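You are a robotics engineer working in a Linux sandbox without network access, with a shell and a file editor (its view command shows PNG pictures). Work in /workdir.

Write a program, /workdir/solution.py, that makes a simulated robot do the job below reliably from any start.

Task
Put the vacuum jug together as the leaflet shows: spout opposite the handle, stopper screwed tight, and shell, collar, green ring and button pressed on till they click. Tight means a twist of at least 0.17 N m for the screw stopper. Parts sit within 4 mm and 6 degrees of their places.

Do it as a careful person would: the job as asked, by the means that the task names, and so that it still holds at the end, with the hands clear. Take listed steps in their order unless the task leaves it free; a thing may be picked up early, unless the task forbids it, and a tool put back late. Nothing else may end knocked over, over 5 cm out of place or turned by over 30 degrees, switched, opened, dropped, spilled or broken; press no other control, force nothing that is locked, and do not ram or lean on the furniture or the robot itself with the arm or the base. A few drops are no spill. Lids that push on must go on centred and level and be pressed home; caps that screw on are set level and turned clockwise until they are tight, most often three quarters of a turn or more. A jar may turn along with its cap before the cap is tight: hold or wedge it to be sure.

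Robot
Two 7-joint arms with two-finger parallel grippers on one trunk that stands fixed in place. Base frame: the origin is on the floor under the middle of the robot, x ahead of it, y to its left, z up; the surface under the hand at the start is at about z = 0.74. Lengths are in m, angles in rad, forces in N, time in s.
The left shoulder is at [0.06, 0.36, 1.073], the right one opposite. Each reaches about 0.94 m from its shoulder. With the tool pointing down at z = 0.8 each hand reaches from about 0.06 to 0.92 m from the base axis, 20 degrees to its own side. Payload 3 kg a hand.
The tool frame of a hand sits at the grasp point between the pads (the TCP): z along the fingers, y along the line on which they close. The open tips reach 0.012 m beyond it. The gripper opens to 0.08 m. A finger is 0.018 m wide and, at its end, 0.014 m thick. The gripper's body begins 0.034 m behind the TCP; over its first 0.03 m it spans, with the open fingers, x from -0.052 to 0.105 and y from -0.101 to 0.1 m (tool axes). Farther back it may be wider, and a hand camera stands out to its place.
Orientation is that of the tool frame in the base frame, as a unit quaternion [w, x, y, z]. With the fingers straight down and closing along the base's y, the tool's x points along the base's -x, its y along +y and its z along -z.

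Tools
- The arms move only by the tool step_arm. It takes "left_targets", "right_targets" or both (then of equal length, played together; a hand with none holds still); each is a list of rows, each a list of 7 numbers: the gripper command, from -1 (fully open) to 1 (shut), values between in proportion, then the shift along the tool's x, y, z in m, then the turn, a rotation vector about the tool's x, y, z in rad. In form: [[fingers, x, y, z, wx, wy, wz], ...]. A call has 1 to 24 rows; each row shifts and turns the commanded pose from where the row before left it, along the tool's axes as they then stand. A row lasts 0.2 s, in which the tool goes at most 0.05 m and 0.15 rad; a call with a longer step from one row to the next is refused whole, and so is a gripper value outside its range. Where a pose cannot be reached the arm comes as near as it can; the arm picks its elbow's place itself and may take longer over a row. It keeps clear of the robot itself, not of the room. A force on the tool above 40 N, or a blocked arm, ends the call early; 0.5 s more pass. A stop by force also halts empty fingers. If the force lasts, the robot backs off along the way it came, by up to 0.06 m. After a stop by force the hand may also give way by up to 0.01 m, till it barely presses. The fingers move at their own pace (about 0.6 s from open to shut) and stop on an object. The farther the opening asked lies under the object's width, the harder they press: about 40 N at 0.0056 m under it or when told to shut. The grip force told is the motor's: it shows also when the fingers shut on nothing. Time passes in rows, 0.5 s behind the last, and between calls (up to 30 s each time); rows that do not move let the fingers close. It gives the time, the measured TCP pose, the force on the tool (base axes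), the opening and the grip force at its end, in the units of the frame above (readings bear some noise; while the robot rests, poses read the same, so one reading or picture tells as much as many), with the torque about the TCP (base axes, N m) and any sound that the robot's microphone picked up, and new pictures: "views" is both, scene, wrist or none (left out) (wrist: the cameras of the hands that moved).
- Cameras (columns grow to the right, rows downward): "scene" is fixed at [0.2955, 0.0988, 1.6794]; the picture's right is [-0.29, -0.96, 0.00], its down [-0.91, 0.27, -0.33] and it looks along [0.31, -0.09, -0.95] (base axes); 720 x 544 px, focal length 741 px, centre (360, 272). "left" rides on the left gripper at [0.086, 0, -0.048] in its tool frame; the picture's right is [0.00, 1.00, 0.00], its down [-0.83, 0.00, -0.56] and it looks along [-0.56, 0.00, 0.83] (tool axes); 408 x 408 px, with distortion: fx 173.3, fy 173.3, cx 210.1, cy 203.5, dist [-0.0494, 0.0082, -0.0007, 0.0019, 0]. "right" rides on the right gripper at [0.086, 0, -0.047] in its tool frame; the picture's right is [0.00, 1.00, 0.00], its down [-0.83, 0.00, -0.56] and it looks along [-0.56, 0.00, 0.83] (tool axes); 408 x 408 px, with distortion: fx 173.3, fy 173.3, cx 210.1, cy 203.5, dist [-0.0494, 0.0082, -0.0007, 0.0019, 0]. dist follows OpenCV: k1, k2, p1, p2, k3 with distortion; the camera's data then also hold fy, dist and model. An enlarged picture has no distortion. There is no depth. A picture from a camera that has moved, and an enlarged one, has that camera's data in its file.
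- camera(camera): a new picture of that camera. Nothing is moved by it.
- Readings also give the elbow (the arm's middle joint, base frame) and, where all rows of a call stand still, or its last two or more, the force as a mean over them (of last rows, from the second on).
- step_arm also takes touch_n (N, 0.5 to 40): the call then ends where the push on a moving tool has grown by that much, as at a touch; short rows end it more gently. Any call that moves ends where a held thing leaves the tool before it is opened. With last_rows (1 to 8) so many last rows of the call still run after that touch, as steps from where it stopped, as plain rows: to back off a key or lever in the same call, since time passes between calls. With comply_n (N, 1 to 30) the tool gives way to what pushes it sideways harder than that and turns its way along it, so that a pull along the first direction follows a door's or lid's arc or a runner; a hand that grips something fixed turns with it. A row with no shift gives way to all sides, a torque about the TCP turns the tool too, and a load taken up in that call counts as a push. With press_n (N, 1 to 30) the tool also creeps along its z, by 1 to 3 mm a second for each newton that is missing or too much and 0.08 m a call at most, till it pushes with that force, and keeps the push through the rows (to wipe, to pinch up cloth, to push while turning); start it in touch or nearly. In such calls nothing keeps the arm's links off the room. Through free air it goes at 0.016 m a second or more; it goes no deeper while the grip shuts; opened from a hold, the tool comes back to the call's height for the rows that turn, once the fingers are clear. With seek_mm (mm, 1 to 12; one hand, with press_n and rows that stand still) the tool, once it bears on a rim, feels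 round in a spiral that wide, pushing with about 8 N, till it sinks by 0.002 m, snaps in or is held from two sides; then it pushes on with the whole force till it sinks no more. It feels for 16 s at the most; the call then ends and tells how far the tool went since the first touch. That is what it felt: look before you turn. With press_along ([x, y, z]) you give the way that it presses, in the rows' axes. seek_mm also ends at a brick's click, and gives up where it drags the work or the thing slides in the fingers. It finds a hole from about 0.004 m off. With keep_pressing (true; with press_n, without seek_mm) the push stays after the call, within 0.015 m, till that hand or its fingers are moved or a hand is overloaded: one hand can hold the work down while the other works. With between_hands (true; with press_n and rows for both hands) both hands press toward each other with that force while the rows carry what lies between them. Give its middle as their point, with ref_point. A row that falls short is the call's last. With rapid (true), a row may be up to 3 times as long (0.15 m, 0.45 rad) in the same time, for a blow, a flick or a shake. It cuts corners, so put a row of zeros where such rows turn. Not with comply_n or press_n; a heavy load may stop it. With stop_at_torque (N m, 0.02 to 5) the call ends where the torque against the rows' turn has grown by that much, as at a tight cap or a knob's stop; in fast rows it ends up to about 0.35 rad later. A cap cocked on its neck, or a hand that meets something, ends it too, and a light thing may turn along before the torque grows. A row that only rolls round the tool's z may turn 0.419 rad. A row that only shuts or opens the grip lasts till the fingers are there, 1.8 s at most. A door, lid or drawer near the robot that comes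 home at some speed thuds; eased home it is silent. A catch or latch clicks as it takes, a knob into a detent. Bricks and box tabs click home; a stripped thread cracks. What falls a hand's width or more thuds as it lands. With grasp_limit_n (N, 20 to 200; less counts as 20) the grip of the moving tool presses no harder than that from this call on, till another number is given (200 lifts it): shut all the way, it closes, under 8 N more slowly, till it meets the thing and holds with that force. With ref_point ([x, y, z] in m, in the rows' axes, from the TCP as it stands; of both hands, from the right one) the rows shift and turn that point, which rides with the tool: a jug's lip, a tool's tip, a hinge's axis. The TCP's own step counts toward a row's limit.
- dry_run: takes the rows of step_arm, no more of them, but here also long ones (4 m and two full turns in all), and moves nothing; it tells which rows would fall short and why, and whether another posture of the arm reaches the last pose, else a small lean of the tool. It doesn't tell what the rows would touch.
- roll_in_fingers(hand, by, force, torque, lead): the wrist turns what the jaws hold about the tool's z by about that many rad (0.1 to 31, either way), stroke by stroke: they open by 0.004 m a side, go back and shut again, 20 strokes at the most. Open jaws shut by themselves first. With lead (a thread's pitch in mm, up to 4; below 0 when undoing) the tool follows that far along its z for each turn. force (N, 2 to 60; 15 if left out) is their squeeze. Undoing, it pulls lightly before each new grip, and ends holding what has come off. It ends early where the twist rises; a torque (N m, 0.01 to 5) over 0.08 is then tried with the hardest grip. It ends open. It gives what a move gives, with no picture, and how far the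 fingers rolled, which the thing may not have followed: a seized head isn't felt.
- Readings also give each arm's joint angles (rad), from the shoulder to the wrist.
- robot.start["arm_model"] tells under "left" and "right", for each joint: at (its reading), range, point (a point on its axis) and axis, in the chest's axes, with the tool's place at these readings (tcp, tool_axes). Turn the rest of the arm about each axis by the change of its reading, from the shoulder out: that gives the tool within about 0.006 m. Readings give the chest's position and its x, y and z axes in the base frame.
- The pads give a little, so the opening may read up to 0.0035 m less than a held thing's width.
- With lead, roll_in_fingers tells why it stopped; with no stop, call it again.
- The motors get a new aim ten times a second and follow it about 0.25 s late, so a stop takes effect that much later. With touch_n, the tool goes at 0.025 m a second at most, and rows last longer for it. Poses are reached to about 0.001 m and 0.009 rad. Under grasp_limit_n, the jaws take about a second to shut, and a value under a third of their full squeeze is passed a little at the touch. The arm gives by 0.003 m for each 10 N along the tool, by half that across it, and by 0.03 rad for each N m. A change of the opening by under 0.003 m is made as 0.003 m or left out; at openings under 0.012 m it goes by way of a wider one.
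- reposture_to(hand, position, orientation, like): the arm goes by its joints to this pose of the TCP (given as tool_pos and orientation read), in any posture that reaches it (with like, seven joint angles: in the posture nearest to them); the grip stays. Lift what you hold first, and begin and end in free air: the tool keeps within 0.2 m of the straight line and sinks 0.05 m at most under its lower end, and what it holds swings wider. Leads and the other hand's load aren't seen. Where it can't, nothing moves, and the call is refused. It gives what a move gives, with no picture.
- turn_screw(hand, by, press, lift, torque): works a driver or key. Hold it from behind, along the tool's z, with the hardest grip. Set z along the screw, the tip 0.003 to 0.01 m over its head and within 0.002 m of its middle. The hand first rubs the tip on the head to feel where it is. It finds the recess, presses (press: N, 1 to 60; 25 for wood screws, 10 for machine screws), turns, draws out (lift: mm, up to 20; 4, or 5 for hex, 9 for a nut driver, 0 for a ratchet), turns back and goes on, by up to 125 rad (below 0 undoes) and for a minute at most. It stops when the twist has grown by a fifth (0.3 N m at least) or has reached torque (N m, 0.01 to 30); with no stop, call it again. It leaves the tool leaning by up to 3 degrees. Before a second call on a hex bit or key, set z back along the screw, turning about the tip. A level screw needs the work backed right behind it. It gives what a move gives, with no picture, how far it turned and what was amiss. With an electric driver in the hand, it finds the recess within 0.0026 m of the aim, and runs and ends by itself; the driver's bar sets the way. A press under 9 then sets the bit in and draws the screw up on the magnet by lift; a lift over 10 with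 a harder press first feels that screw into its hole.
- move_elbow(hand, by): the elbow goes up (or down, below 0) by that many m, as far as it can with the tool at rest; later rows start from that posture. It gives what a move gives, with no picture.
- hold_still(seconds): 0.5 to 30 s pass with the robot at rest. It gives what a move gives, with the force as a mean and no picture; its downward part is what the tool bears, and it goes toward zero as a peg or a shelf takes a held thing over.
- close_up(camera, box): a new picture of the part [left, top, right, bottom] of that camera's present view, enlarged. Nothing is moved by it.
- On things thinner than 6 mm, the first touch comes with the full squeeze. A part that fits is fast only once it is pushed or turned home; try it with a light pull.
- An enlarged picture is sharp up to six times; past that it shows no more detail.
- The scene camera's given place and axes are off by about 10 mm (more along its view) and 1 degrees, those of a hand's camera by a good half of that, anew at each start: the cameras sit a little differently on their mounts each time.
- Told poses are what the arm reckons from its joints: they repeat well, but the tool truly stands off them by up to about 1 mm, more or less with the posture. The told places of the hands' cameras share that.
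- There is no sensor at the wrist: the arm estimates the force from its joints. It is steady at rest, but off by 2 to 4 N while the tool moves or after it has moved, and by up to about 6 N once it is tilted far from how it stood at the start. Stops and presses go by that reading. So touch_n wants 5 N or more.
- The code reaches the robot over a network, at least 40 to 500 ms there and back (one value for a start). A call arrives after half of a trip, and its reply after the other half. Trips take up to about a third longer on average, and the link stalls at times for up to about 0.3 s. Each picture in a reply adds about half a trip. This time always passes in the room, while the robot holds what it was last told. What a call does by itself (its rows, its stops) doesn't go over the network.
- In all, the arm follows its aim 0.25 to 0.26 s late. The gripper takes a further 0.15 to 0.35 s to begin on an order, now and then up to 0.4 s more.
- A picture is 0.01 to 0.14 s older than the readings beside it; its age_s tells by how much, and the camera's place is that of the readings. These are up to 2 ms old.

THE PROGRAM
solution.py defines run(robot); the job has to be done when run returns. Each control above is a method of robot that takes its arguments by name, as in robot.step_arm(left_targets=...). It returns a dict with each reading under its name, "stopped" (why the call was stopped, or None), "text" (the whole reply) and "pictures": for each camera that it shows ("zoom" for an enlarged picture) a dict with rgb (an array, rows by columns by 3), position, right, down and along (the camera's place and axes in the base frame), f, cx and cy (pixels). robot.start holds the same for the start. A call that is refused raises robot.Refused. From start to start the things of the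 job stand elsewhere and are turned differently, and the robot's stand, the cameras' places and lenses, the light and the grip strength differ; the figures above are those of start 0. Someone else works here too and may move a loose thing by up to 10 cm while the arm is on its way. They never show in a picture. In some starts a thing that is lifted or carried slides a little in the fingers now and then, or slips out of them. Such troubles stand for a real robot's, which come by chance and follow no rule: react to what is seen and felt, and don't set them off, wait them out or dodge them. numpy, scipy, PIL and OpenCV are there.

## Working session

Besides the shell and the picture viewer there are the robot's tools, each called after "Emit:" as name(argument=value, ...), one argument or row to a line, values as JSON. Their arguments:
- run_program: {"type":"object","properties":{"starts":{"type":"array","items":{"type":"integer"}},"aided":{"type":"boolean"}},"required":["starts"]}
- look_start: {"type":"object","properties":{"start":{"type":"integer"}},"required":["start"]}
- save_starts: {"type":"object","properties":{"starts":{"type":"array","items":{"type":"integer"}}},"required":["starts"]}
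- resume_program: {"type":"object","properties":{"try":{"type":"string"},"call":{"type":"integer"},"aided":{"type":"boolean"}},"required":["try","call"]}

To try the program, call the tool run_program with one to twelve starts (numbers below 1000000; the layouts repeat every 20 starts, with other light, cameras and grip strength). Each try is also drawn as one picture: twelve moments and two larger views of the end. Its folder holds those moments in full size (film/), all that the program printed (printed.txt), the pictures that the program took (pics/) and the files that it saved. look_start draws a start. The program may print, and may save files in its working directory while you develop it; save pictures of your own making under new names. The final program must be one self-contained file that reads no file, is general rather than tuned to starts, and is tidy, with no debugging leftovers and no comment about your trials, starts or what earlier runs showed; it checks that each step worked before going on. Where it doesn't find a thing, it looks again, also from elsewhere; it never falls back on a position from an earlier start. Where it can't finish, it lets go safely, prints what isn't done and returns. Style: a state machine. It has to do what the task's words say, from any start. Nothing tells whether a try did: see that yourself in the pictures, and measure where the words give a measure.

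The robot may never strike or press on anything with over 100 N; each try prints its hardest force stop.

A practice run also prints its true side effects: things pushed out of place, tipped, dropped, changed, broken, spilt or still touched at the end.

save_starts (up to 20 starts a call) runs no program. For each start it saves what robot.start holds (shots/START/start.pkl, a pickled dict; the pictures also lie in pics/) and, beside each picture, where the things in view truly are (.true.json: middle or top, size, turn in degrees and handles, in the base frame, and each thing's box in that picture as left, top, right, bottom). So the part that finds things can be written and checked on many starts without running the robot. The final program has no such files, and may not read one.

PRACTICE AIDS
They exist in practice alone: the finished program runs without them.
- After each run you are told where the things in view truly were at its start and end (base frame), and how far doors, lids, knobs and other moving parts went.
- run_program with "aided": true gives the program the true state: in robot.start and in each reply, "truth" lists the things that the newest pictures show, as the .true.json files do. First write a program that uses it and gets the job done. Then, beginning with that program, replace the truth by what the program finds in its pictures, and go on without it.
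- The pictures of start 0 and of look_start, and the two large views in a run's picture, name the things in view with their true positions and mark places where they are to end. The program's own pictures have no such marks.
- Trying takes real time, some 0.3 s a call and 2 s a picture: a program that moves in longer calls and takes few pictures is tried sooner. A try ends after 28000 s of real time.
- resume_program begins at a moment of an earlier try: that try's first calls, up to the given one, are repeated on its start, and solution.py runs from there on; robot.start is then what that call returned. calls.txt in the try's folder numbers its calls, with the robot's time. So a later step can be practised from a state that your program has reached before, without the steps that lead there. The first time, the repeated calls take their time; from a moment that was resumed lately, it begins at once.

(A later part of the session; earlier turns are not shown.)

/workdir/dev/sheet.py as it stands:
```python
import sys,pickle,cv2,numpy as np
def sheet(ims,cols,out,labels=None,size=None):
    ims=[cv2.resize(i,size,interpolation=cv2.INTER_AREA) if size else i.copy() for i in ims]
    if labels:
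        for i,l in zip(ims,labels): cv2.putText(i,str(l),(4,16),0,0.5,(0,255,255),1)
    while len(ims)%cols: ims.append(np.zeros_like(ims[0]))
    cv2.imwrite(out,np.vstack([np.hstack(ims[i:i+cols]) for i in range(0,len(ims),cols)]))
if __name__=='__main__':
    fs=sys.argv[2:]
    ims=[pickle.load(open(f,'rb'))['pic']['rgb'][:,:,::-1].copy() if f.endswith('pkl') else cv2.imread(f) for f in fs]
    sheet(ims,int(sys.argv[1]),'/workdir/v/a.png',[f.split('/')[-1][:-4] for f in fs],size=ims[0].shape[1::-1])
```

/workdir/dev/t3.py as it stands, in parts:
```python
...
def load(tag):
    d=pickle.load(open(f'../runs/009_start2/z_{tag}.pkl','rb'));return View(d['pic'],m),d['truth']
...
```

Emit:
run_program(
  starts=[20,21,23,25,27,29,32,33,34,39],
  aided=true,
)

```text
start 20: the program ran to its end; ended at 10 s after 4 calls; force stops 0; side effects: none; picture: runs/010_start20/film.png
truly, at the start (base frame, m): jug foot middle [0.626, 0.015, 0.757], turned -93.0 degrees; liner cushion middle [0.533, -0.083, 0.748], turned -13.0 degrees; mirrored flask liner middle [0.714, 0.221, 0.822], turned -39.0 degrees; neck seal middle [0.466, 0.047, 0.747], turned 33.0 degrees; tea leaf basket middle [0.677, -0.077, 0.781], turned 84.0 degrees; steel jug shell middle [0.554, 0.229, 0.781], turned -96.0 degrees; spout collar middle [0.57, -0.178, 0.763], turned -103.0 degrees; screw stopper middle [0.376, 0.086, 0.762], turned 160.0 degrees; marker ring middle [0.474, -0.192, 0.745], turned 4.0 degrees; pouring button middle [0.619, -0.075, 0.751], turned 175.0 degrees; oval serving board middle [0.668, -0.51, 0.832], turned -90.0 degrees; oval serving board middle [0.726, -0.51, 0.832], turned -90.0 degrees; oval serving board middle [0.784, -0.51, 0.832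], turned -90.0 degrees; board holder middle [0.754, -0.51, 0.777], turned -90.0 degrees; oval serving board middle [0.842, -0.51, 0.832], turned -90.0 degrees; jug leaflet middle [0.847, -0.083, 0.873], turned -94.0 degrees
truly, at the end (base frame, m): jug foot middle [0.626, 0.015, 0.757], turned -93.0 degrees; liner cushion middle [0.533, -0.083, 0.748], turned -13.0 degrees; mirrored flask liner middle [0.714, 0.221, 0.822], turned -39.0 degrees; neck seal middle [0.466, 0.047, 0.747], turned 33.0 degrees; tea leaf basket middle [0.677, -0.077, 0.781], turned 84.0 degrees; steel jug shell middle [0.554, 0.229, 0.781], turned -96.0 degrees; spout collar middle [0.57, -0.178, 0.763], turned -103.0 degrees; screw stopper middle [0.376, 0.086, 0.762], turned 160.0 degrees; marker ring middle [0.474, -0.192, 0.745], turned 4.0 degrees; pouring button middle [0.619, -0.075, 0.751], turned 175.0 degrees

start 21: the program ran to its end; ended at 9 s after 4 calls; force stops 0; side effects: none; picture: runs/010_start21/film.png
truly, at the start (base frame, m): jug foot middle [0.324, -0.055, 0.757], turned 61.0 degrees; liner cushion middle [0.53, 0.083, 0.748], turned 151.0 degrees; mirrored flask liner middle [0.599, 0.24, 0.822], turned -15.0 degrees; neck seal middle [0.575, -0.079, 0.747], turned 168.0 degrees; tea leaf basket middle [0.416, -0.197, 0.781], turned 159.0 degrees; steel jug shell middle [0.371, 0.163, 0.781], turned 72.0 degrees; spout collar middle [0.472, -0.087, 0.763], turned -145.0 degrees; screw stopper middle [0.304, -0.266, 0.762], turned 76.0 degrees; marker ring middle [0.452, 0.013, 0.745], turned 79.0 degrees; pouring button middle [0.569, -0.283, 0.751], turned 155.0 degrees; oval serving board middle [0.568, -0.51, 0.832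], turned -90.0 degrees; oval serving board middle [0.626, -0.51, 0.832], turned -90.0 degrees; oval serving board middle [0.684, -0.51, 0.832], turned -90.0 degrees; board holder middle [0.654, -0.51, 0.777], turned -90.0 degrees; oval serving board middle [0.742, -0.51, 0.832], turned -90.0 degrees; jug leaflet middle [0.794, -0.012, 0.873], turned -89.0 degrees
truly, at the end (base frame, m): jug foot middle [0.324, -0.055, 0.757], turned 61.0 degrees; liner cushion middle [0.53, 0.083, 0.748], turned 151.0 degrees; mirrored flask liner middle [0.599, 0.24, 0.822], turned -15.0 degrees; neck seal middle [0.575, -0.079, 0.747], turned 168.0 degrees; tea leaf basket middle [0.416, -0.197, 0.781], turned 159.0 degrees; steel jug shell middle [0.371, 0.163, 0.781], turned 72.0 degrees; spout collar middle [0.472, -0.087, 0.763], turned -145.0 degrees; screw stopper middle [0.304, -0.266, 0.762], turned 76.0 degrees; marker ring middle [0.452, 0.013, 0.745], turned 79.0 degrees; pouring button middle [0.569, -0.283, 0.751], turned 155.0 degrees; oval serving board middle [0.568, -0.51, 0.832], turned -90.0 degrees; oval serving board middle [0.626, -0.51, 0.832], turned -90.0 degrees

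start 23: the program ran to its end; ended at 10 s after 4 calls; force stops 0; side effects: none; picture: runs/010_start23/film.png
truly, at the start (base frame, m): jug foot middle [0.455, 0.156, 0.757], turned -115.0 degrees; liner cushion middle [0.491, 0.006, 0.748], turned -145.0 degrees; mirrored flask liner middle [0.592, 0.299, 0.822], turned -88.0 degrees; neck seal middle [0.611, -0.066, 0.747], turned -136.0 degrees; tea leaf basket middle [0.434, -0.219, 0.781], turned 3.0 degrees; steel jug shell middle [0.361, 0.377, 0.781], turned -129.0 degrees; spout collar middle [0.271, -0.076, 0.763], turned -78.0 degrees; screw stopper middle [0.374, 0.005, 0.762], turned 119.0 degrees; marker ring middle [0.378, -0.08, 0.745], turned -55.0 degrees; oval serving board middle [0.568, -0.41, 0.832], turned -90.0 degrees; oval serving board middle [0.626, -0.41, 0.832], turned -90.0 degrees; oval serving board middle [0.684, -0.41, 0.832], turned -90.0 degrees; board holder middle [0.654, -0.41, 0.777], turned -90.0 degrees; oval serving board middle [0.742, -0.41, 0.832], turned -90.0 degrees; jug leaflet middle [0.813, 0.021, 0.873], turned -89.0 degrees
truly, at the end (base frame, m): jug foot middle [0.455, 0.156, 0.757], turned -115.0 degrees; liner cushion middle [0.491, 0.006, 0.748], turned -145.0 degrees; mirrored flask liner middle [0.592, 0.299, 0.822], turned -88.0 degrees; neck seal middle [0.611, -0.066, 0.747], turned -136.0 degrees; tea leaf basket middle [0.434, -0.219, 0.781], turned 3.0 degrees; steel jug shell middle [0.361, 0.377, 0.781], turned -129.0 degrees; spout collar middle [0.271, -0.076, 0.763], turned -78.0 degrees; screw stopper middle [0.374, 0.005, 0.762], turned 119.0 degrees; marker ring middle [0.378, -0.08, 0.745], turned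 -55.0 degrees; pouring button middle [0.273, 0.114, 0.751], turned 122.0 degrees; oval serving board middle [0.568, -0.41, 0.832], turned -90.0 degrees; oval serving board middle [0.626, -0.41, 0.832], turned -90.0 degrees; oval serving board middle [0.684, -0.41, 0.832], turned -90.0 degrees

start 25: the program ran to its end; ended at 10 s after 4 calls; force stops 0; side effects: none; picture: runs/010_start25/film.png
truly, at the start (base frame, m): jug foot middle [0.491, 0.087, 0.757], turned 1.0 degrees; liner cushion middle [0.622, 0.073, 0.748], turned 16.0 degrees; mirrored flask liner middle [0.518, 0.235, 0.822], turned 73.0 degrees; neck seal middle [0.365, 0.09, 0.747], turned -3.0 degrees; tea leaf basket middle [0.39, -0.106, 0.781], turned -142.0 degrees; steel jug shell middle [0.352, 0.226, 0.781], turned 108.0 degrees; spout collar middle [0.547, -0.042, 0.763], turned -179.0 degrees; screw stopper middle [0.449, -0.221, 0.762], turned 120.0 degrees; marker ring middle [0.301, -0.122, 0.745], turned -171.0 degrees; pouring button middle [0.381, 0.026, 0.751], turned 70.0 degrees; jug leaflet middle [0.82, 0.029, 0.873], turned -75.0 degrees; oval serving board middle [0.568, -0.46, 0.832], turned -90.0 degrees; oval serving board middle [0.626, -0.46, 0.832], turned -90.0 degrees; oval serving board middle [0.684, -0.46, 0.832], turned -90.0 degrees; oval serving board middle [0.742, -0.46, 0.832], turned -90.0 degrees; board holder middle [0.654, -0.46, 0.777], turned -90.0 degrees
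truly, at the end (base frame, m): jug foot middle [0.491, 0.087, 0.757], turned 1.0 degrees; liner cushion middle [0.622, 0.073, 0.748], turned 16.0 degrees; mirrored flask liner middle [0.518, 0.235, 0.822], turned 73.0 degrees; neck seal middle [0.365, 0.09, 0.747], turned -3.0 degrees; tea leaf basket middle [0.39, -0.106, 0.781], turned -142.0 degrees; steel jug shell middle [0.352, 0.226, 0.781], turned 108.0 degrees; spout collar middle [0.547, -0.042, 0.763], turned -179.0 degrees; screw stopper middle [0.449, -0.221, 0.762], turned 120.0 degrees; marker ring middle [0.301, -0.122, 0.745], turned -171.0 degrees; pouring button middle [0.381, 0.026, 0.751], turned 70.0 degrees; oval serving board middle [0.568, -0.46, 0.832], turned -90.0 degrees; oval serving board middle [0.626, -0.46, 0.832], turned -90.0 degrees; oval serving board middle [0.684, -0.46, 0.832], turned -90.0 degrees

start 27: the program ran to its end; ended at 12 s after 4 calls; force stops 0; side effects: none; picture: runs/010_start27/film.png
truly, at the start (base frame, m): jug foot middle [0.544, -0.08, 0.757], turned -92.0 degrees; liner cushion middle [0.665, -0.046, 0.748], turned 47.0 degrees; mirrored flask liner middle [0.697, 0.121, 0.822], turned 76.0 degrees; neck seal middle [0.634, -0.286, 0.747], turned 93.0 degrees; tea leaf basket middle [0.728, -0.159, 0.781], turned 58.0 degrees; steel jug shell middle [0.487, 0.096, 0.781], turned -174.0 degrees; spout collar middle [0.415, -0.068, 0.763], turned -164.0 degrees; screw stopper middle [0.427, -0.263, 0.762], turned -179.0 degrees; marker ring middle [0.526, -0.419, 0.745], turned -52.0 degrees; pouring button middle [0.346, -0.233, 0.751], turned 55.0 degrees; oval serving board middle [0.668, -0.61, 0.832], turned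 -90.0 degrees; oval serving board middle [0.726, -0.61, 0.832], turned -90.0 degrees; jug leaflet middle [0.891, -0.134, 0.873], turned -86.0 degrees
truly, at the end (base frame, m): jug foot middle [0.544, -0.08, 0.757], turned -92.0 degrees; liner cushion middle [0.665, -0.046, 0.748], turned 47.0 degrees; mirrored flask liner middle [0.697, 0.121, 0.822], turned 76.0 degrees; neck seal middle [0.634, -0.286, 0.747], turned 93.0 degrees; tea leaf basket middle [0.728, -0.159, 0.781], turned 58.0 degrees; steel jug shell middle [0.487, 0.096, 0.781], turned -174.0 degrees; spout collar middle [0.415, -0.068, 0.763], turned -164.0 degrees; screw stopper middle [0.427, -0.263, 0.762], turned -179.0 degrees; marker ring middle [0.526, -0.419, 0.745], turned -52.0 degrees; pouring button middle [0.346, -0.233, 0.751], turned 55.0 degrees

start 29: the program ran to its end; ended at 10 s after 4 calls; force stops 0; side effects: none; picture: runs/010_start29/film.png
truly, at the start (base frame, m): jug foot middle [0.518, 0.146, 0.757], turned -81.0 degrees; liner cushion middle [0.669, -0.085, 0.748], turned -76.0 degrees; mirrored flask liner middle [0.649, 0.263, 0.822], turned -174.0 degrees; neck seal middle [0.455, -0.115, 0.747], turned 0.0 degrees; tea leaf basket middle [0.564, 0.042, 0.781], turned 38.0 degrees; steel jug shell middle [0.5, 0.321, 0.781], turned 175.0 degrees; spout collar middle [0.474, -0.232, 0.763], turned 158.0 degrees; screw stopper middle [0.492, 0.016, 0.762], turned -95.0 degrees; marker ring middle [0.401, 0.104, 0.745], turned -117.0 degrees; pouring button middle [0.381, -0.1, 0.751], turned 138.0 degrees; oval serving board middle [0.668, -0.41, 0.832], turned -90.0 degrees; oval serving board middle [0.726, -0.41, 0.832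], turned -90.0 degrees
truly, at the end (base frame, m): jug foot middle [0.518, 0.146, 0.757], turned -81.0 degrees; liner cushion middle [0.669, -0.085, 0.748], turned -76.0 degrees; mirrored flask liner middle [0.649, 0.263, 0.822], turned -174.0 degrees; neck seal middle [0.455, -0.115, 0.747], turned 0.0 degrees; tea leaf basket middle [0.564, 0.042, 0.781], turned 38.0 degrees; steel jug shell middle [0.5, 0.321, 0.781], turned 175.0 degrees; spout collar middle [0.474, -0.232, 0.763], turned 158.0 degrees; screw stopper middle [0.492, 0.016, 0.762], turned -95.0 degrees; marker ring middle [0.401, 0.104, 0.745], turned -117.0 degrees; pouring button middle [0.381, -0.1, 0.751], turned 138.0 degrees; oval serving board middle [0.668, -0.41, 0.832], turned -90.0 degrees

start 32: the program ran to its end; ended at 12 s after 4 calls; force stops 0; side effects: none; picture: runs/010_start32/film.png
truly, at the start (base frame, m): jug foot middle [0.445, 0.048, 0.757], turned -91.0 degrees; liner cushion middle [0.545, -0.304, 0.748], turned 147.0 degrees; mirrored flask liner middle [0.611, 0.184, 0.822], turned 29.0 degrees; neck seal middle [0.604, 0.047, 0.747], turned -108.0 degrees; tea leaf basket middle [0.456, -0.182, 0.781], turned 12.0 degrees; steel jug shell middle [0.434, 0.2, 0.824], turned -31.0 degrees; spout collar middle [0.442, -0.101, 0.763], turned -171.0 degrees; screw stopper middle [0.269, 0.039, 0.762], turned 6.0 degrees; marker ring middle [0.27, -0.077, 0.745], turned -14.0 degrees; pouring button middle [0.325, -0.222, 0.751], turned 64.0 degrees; oval serving board middle [0.568, -0.51, 0.832], turned -90.0 degrees; oval serving board middle [0.626, -0.51, 0.832], turned -90.0 degrees; jug leaflet middle [0.794, 0.037, 0.873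], turned -91.0 degrees; oval serving board middle [0.684, -0.51, 0.832], turned -90.0 degrees; board holder middle [0.654, -0.51, 0.777], turned -90.0 degrees; oval serving board middle [0.742, -0.51, 0.832], turned -90.0 degrees
truly, at the end (base frame, m): jug foot middle [0.445, 0.048, 0.757], turned -91.0 degrees; liner cushion middle [0.545, -0.304, 0.748], turned 147.0 degrees; mirrored flask liner middle [0.611, 0.184, 0.822], turned 29.0 degrees; neck seal middle [0.604, 0.047, 0.747], turned -108.0 degrees; tea leaf basket middle [0.456, -0.182, 0.781], turned 12.0 degrees; steel jug shell middle [0.434, 0.2, 0.824], turned -31.0 degrees; spout collar middle [0.442, -0.101, 0.763], turned -171.0 degrees; screw stopper middle [0.269, 0.039, 0.762], turned 6.0 degrees; marker ring middle [0.27, -0.077, 0.745], turned -14.0 degrees; pouring button middle [0.325, -0.222, 0.751], turned 64.0 degrees; oval serving board middle [0.568, -0.51, 0.832], turned -90.0 degrees; oval serving board middle [0.626, -0.51, 0.832], turned -90.0 degrees

start 33: the program ran to its end; ended at 10 s after 4 calls; force stops 0; side effects: none; picture: runs/010_start33/film.png
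truly, at the start (base frame, m): jug foot middle [0.541, -0.098, 0.757], turned -11.0 degrees; liner cushion middle [0.589, -0.223, 0.748], turned -177.0 degrees; mirrored flask liner middle [0.664, 0.144, 0.822], turned -57.0 degrees; neck seal middle [0.537, 0.08, 0.747], turned -172.0 degrees; tea leaf basket middle [0.456, -0.281, 0.781], turned 107.0 degrees; steel jug shell middle [0.437, 0.277, 0.781], turned 26.0 degrees; spout collar middle [0.386, 0.022, 0.763], turned 177.0 degrees; screw stopper middle [0.426, -0.127, 0.762], turned 59.0 degrees; marker ring middle [0.653, -0.123, 0.745], turned -76.0 degrees; pouring button middle [0.732, -0.02, 0.751], turned -122.0 degrees; oval serving board middle [0.668, -0.46, 0.832], turned -90.0 degrees; oval serving board middle [0.726, -0.46, 0.832], turned -90.0 degrees; jug leaflet middle [0.919, 0.016, 0.873], turned -78.0 degrees; oval serving board middle [0.784, -0.46, 0.832], turned -90.0 degrees; board holder middle [0.754, -0.46, 0.777], turned -90.0 degrees
truly, at the end (base frame, m): jug foot middle [0.541, -0.098, 0.757], turned -11.0 degrees; liner cushion middle [0.589, -0.223, 0.748], turned -177.0 degrees; mirrored flask liner middle [0.664, 0.144, 0.822], turned -57.0 degrees; neck seal middle [0.537, 0.08, 0.747], turned -172.0 degrees; tea leaf basket middle [0.456, -0.281, 0.781], turned 107.0 degrees; steel jug shell middle [0.437, 0.277, 0.781], turned 26.0 degrees; spout collar middle [0.386, 0.022, 0.763], turned 177.0 degrees; screw stopper middle [0.426, -0.127, 0.762], turned 59.0 degrees; marker ring middle [0.653, -0.123, 0.745], turned -76.0 degrees; pouring button middle [0.732, -0.02, 0.751], turned -122.0 degrees; oval serving board middle [0.668, -0.46, 0.832], turned -90.0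 degrees

start 34: the program ran to its end; ended at 9 s after 4 calls; force stops 0; side effects: none; picture: runs/010_start34/film.png
truly, at the start (base frame, m): jug foot middle [0.47, 0.01, 0.757], turned -41.0 degrees; liner cushion middle [0.485, -0.132, 0.748], turned -24.0 degrees; mirrored flask liner middle [0.558, 0.189, 0.822], turned -103.0 degrees; neck seal middle [0.416, -0.212, 0.747], turned -163.0 degrees; tea leaf basket middle [0.356, -0.126, 0.781], turned -96.0 degrees; steel jug shell middle [0.312, 0.2, 0.781], turned 13.0 degrees; spout collar middle [0.323, 0.004, 0.763], turned -46.0 degrees; screw stopper middle [0.399, -0.309, 0.762], turned 11.0 degrees; marker ring middle [0.284, -0.109, 0.745], turned 153.0 degrees; pouring button middle [0.617, 0.006, 0.751], turned 52.0 degrees; jug leaflet middle [0.821, -0.062, 0.873], turned -89.0 degrees; oval serving board middle [0.568, -0.56, 0.832], turned -90.0 degrees
truly, at the end (base frame, m): jug foot middle [0.47, 0.01, 0.757], turned -41.0 degrees; liner cushion middle [0.485, -0.132, 0.748], turned -24.0 degrees; mirrored flask liner middle [0.558, 0.189, 0.822], turned -103.0 degrees; neck seal middle [0.416, -0.212, 0.747], turned -163.0 degrees; tea leaf basket middle [0.356, -0.126, 0.781], turned -96.0 degrees; steel jug shell middle [0.312, 0.2, 0.781], turned 13.0 degrees; spout collar middle [0.323, 0.004, 0.763], turned -46.0 degrees; screw stopper middle [0.399, -0.309, 0.762], turned 11.0 degrees; marker ring middle [0.284, -0.109, 0.745], turned 153.0 degrees; pouring button middle [0.617, 0.006, 0.751], turned 52.0 degrees; oval serving board middle [0.568, -0.56, 0.832], turned -90.0 degrees

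start 39: the program ran to its end; ended at 10 s after 4 calls; force stops 0; side effects: none; picture: runs/010_start39/film.png
truly, at the start (base frame, m): jug foot middle [0.325, 0.012, 0.757], turned 157.0 degrees; liner cushion middle [0.462, -0.075, 0.748], turned -171.0 degrees; mirrored flask liner middle [0.466, 0.038, 0.822], turned 16.0 degrees; neck seal middle [0.595, -0.008, 0.747], turned -109.0 degrees; tea leaf basket middle [0.498, -0.255, 0.781], turned 157.0 degrees; steel jug shell middle [0.39, 0.21, 0.781], turned 171.0 degrees; spout collar middle [0.383, -0.203, 0.763], turned -103.0 degrees; screw stopper middle [0.494, -0.163, 0.762], turned 72.0 degrees; marker ring middle [0.359, -0.11, 0.745], turned 95.0 degrees; pouring button middle [0.416, -0.289, 0.751], turned -30.0 degrees; oval serving board middle [0.568, -0.51, 0.832], turned -90.0 degrees; oval serving board middle [0.626, -0.51, 0.832], turned -90.0 degrees; oval serving board middle [0.684, -0.51, 0.832], turned -90.0 degrees; board holder middle [0.654, -0.51, 0.777], turned -90.0 degrees; oval serving board middle [0.742, -0.51, 0.832], turned -90.0 degrees; jug leaflet middle [0.751, -0.017, 0.873], turned -93.0 degrees
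truly, at the end (base frame, m): jug foot middle [0.325, 0.012, 0.757], turned 157.0 degrees; liner cushion middle [0.462, -0.075, 0.748], turned -171.0 degrees; mirrored flask liner middle [0.466, 0.038, 0.822], turned 16.0 degrees; neck seal middle [0.595, -0.008, 0.747], turned -109.0 degrees; tea leaf basket middle [0.498, -0.255, 0.781], turned 157.0 degrees; steel jug shell middle [0.39, 0.21, 0.781], turned 171.0 degrees; spout collar middle [0.383, -0.203, 0.763], turned -103.0 degrees; screw stopper middle [0.494, -0.163, 0.762], turned 72.0 degrees; marker ring middle [0.359, -0.11, 0.745], turned 95.0 degrees; pouring button middle [0.416, -0.289, 0.751], turned -30.0 degrees; oval serving board middle [0.568, -0.51, 0.832], turned -90.0 degrees; oval serving board middle [0.626, -0.51, 0.832], turned -90.0 degrees
```

```bash
cd /workdir; ls runs; python3 - <<'E'
import pickle,glob,sys
sys.path.insert(0,'dev')
from sheet import sheet
ims=[]
for f in sorted(glob.glob('runs/*/survey.pkl'))[4:5]:
    d=pickle.load(open(f,'rb'));ims+=[p['rgb'][:,:,::-1] for h,p in d['views']]
for f in sorted(glob.glob('runs/*/survey.pkl'))[6:10]:
    d=pickle.load(open(f,'rb'));ims+=[d['views'][4][1]['rgb'][:,:,::-1]]
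sheet(ims,4,'v/a.png')
E
```

```text
002_start4
003_start12
004_start12
005_start12
006_start12
007_start12
008_start2
009_start2
010_start20
010_start21
010_start23
010_start25
010_start27
010_start29
010_start32
010_start33
010_start34
010_start39
```

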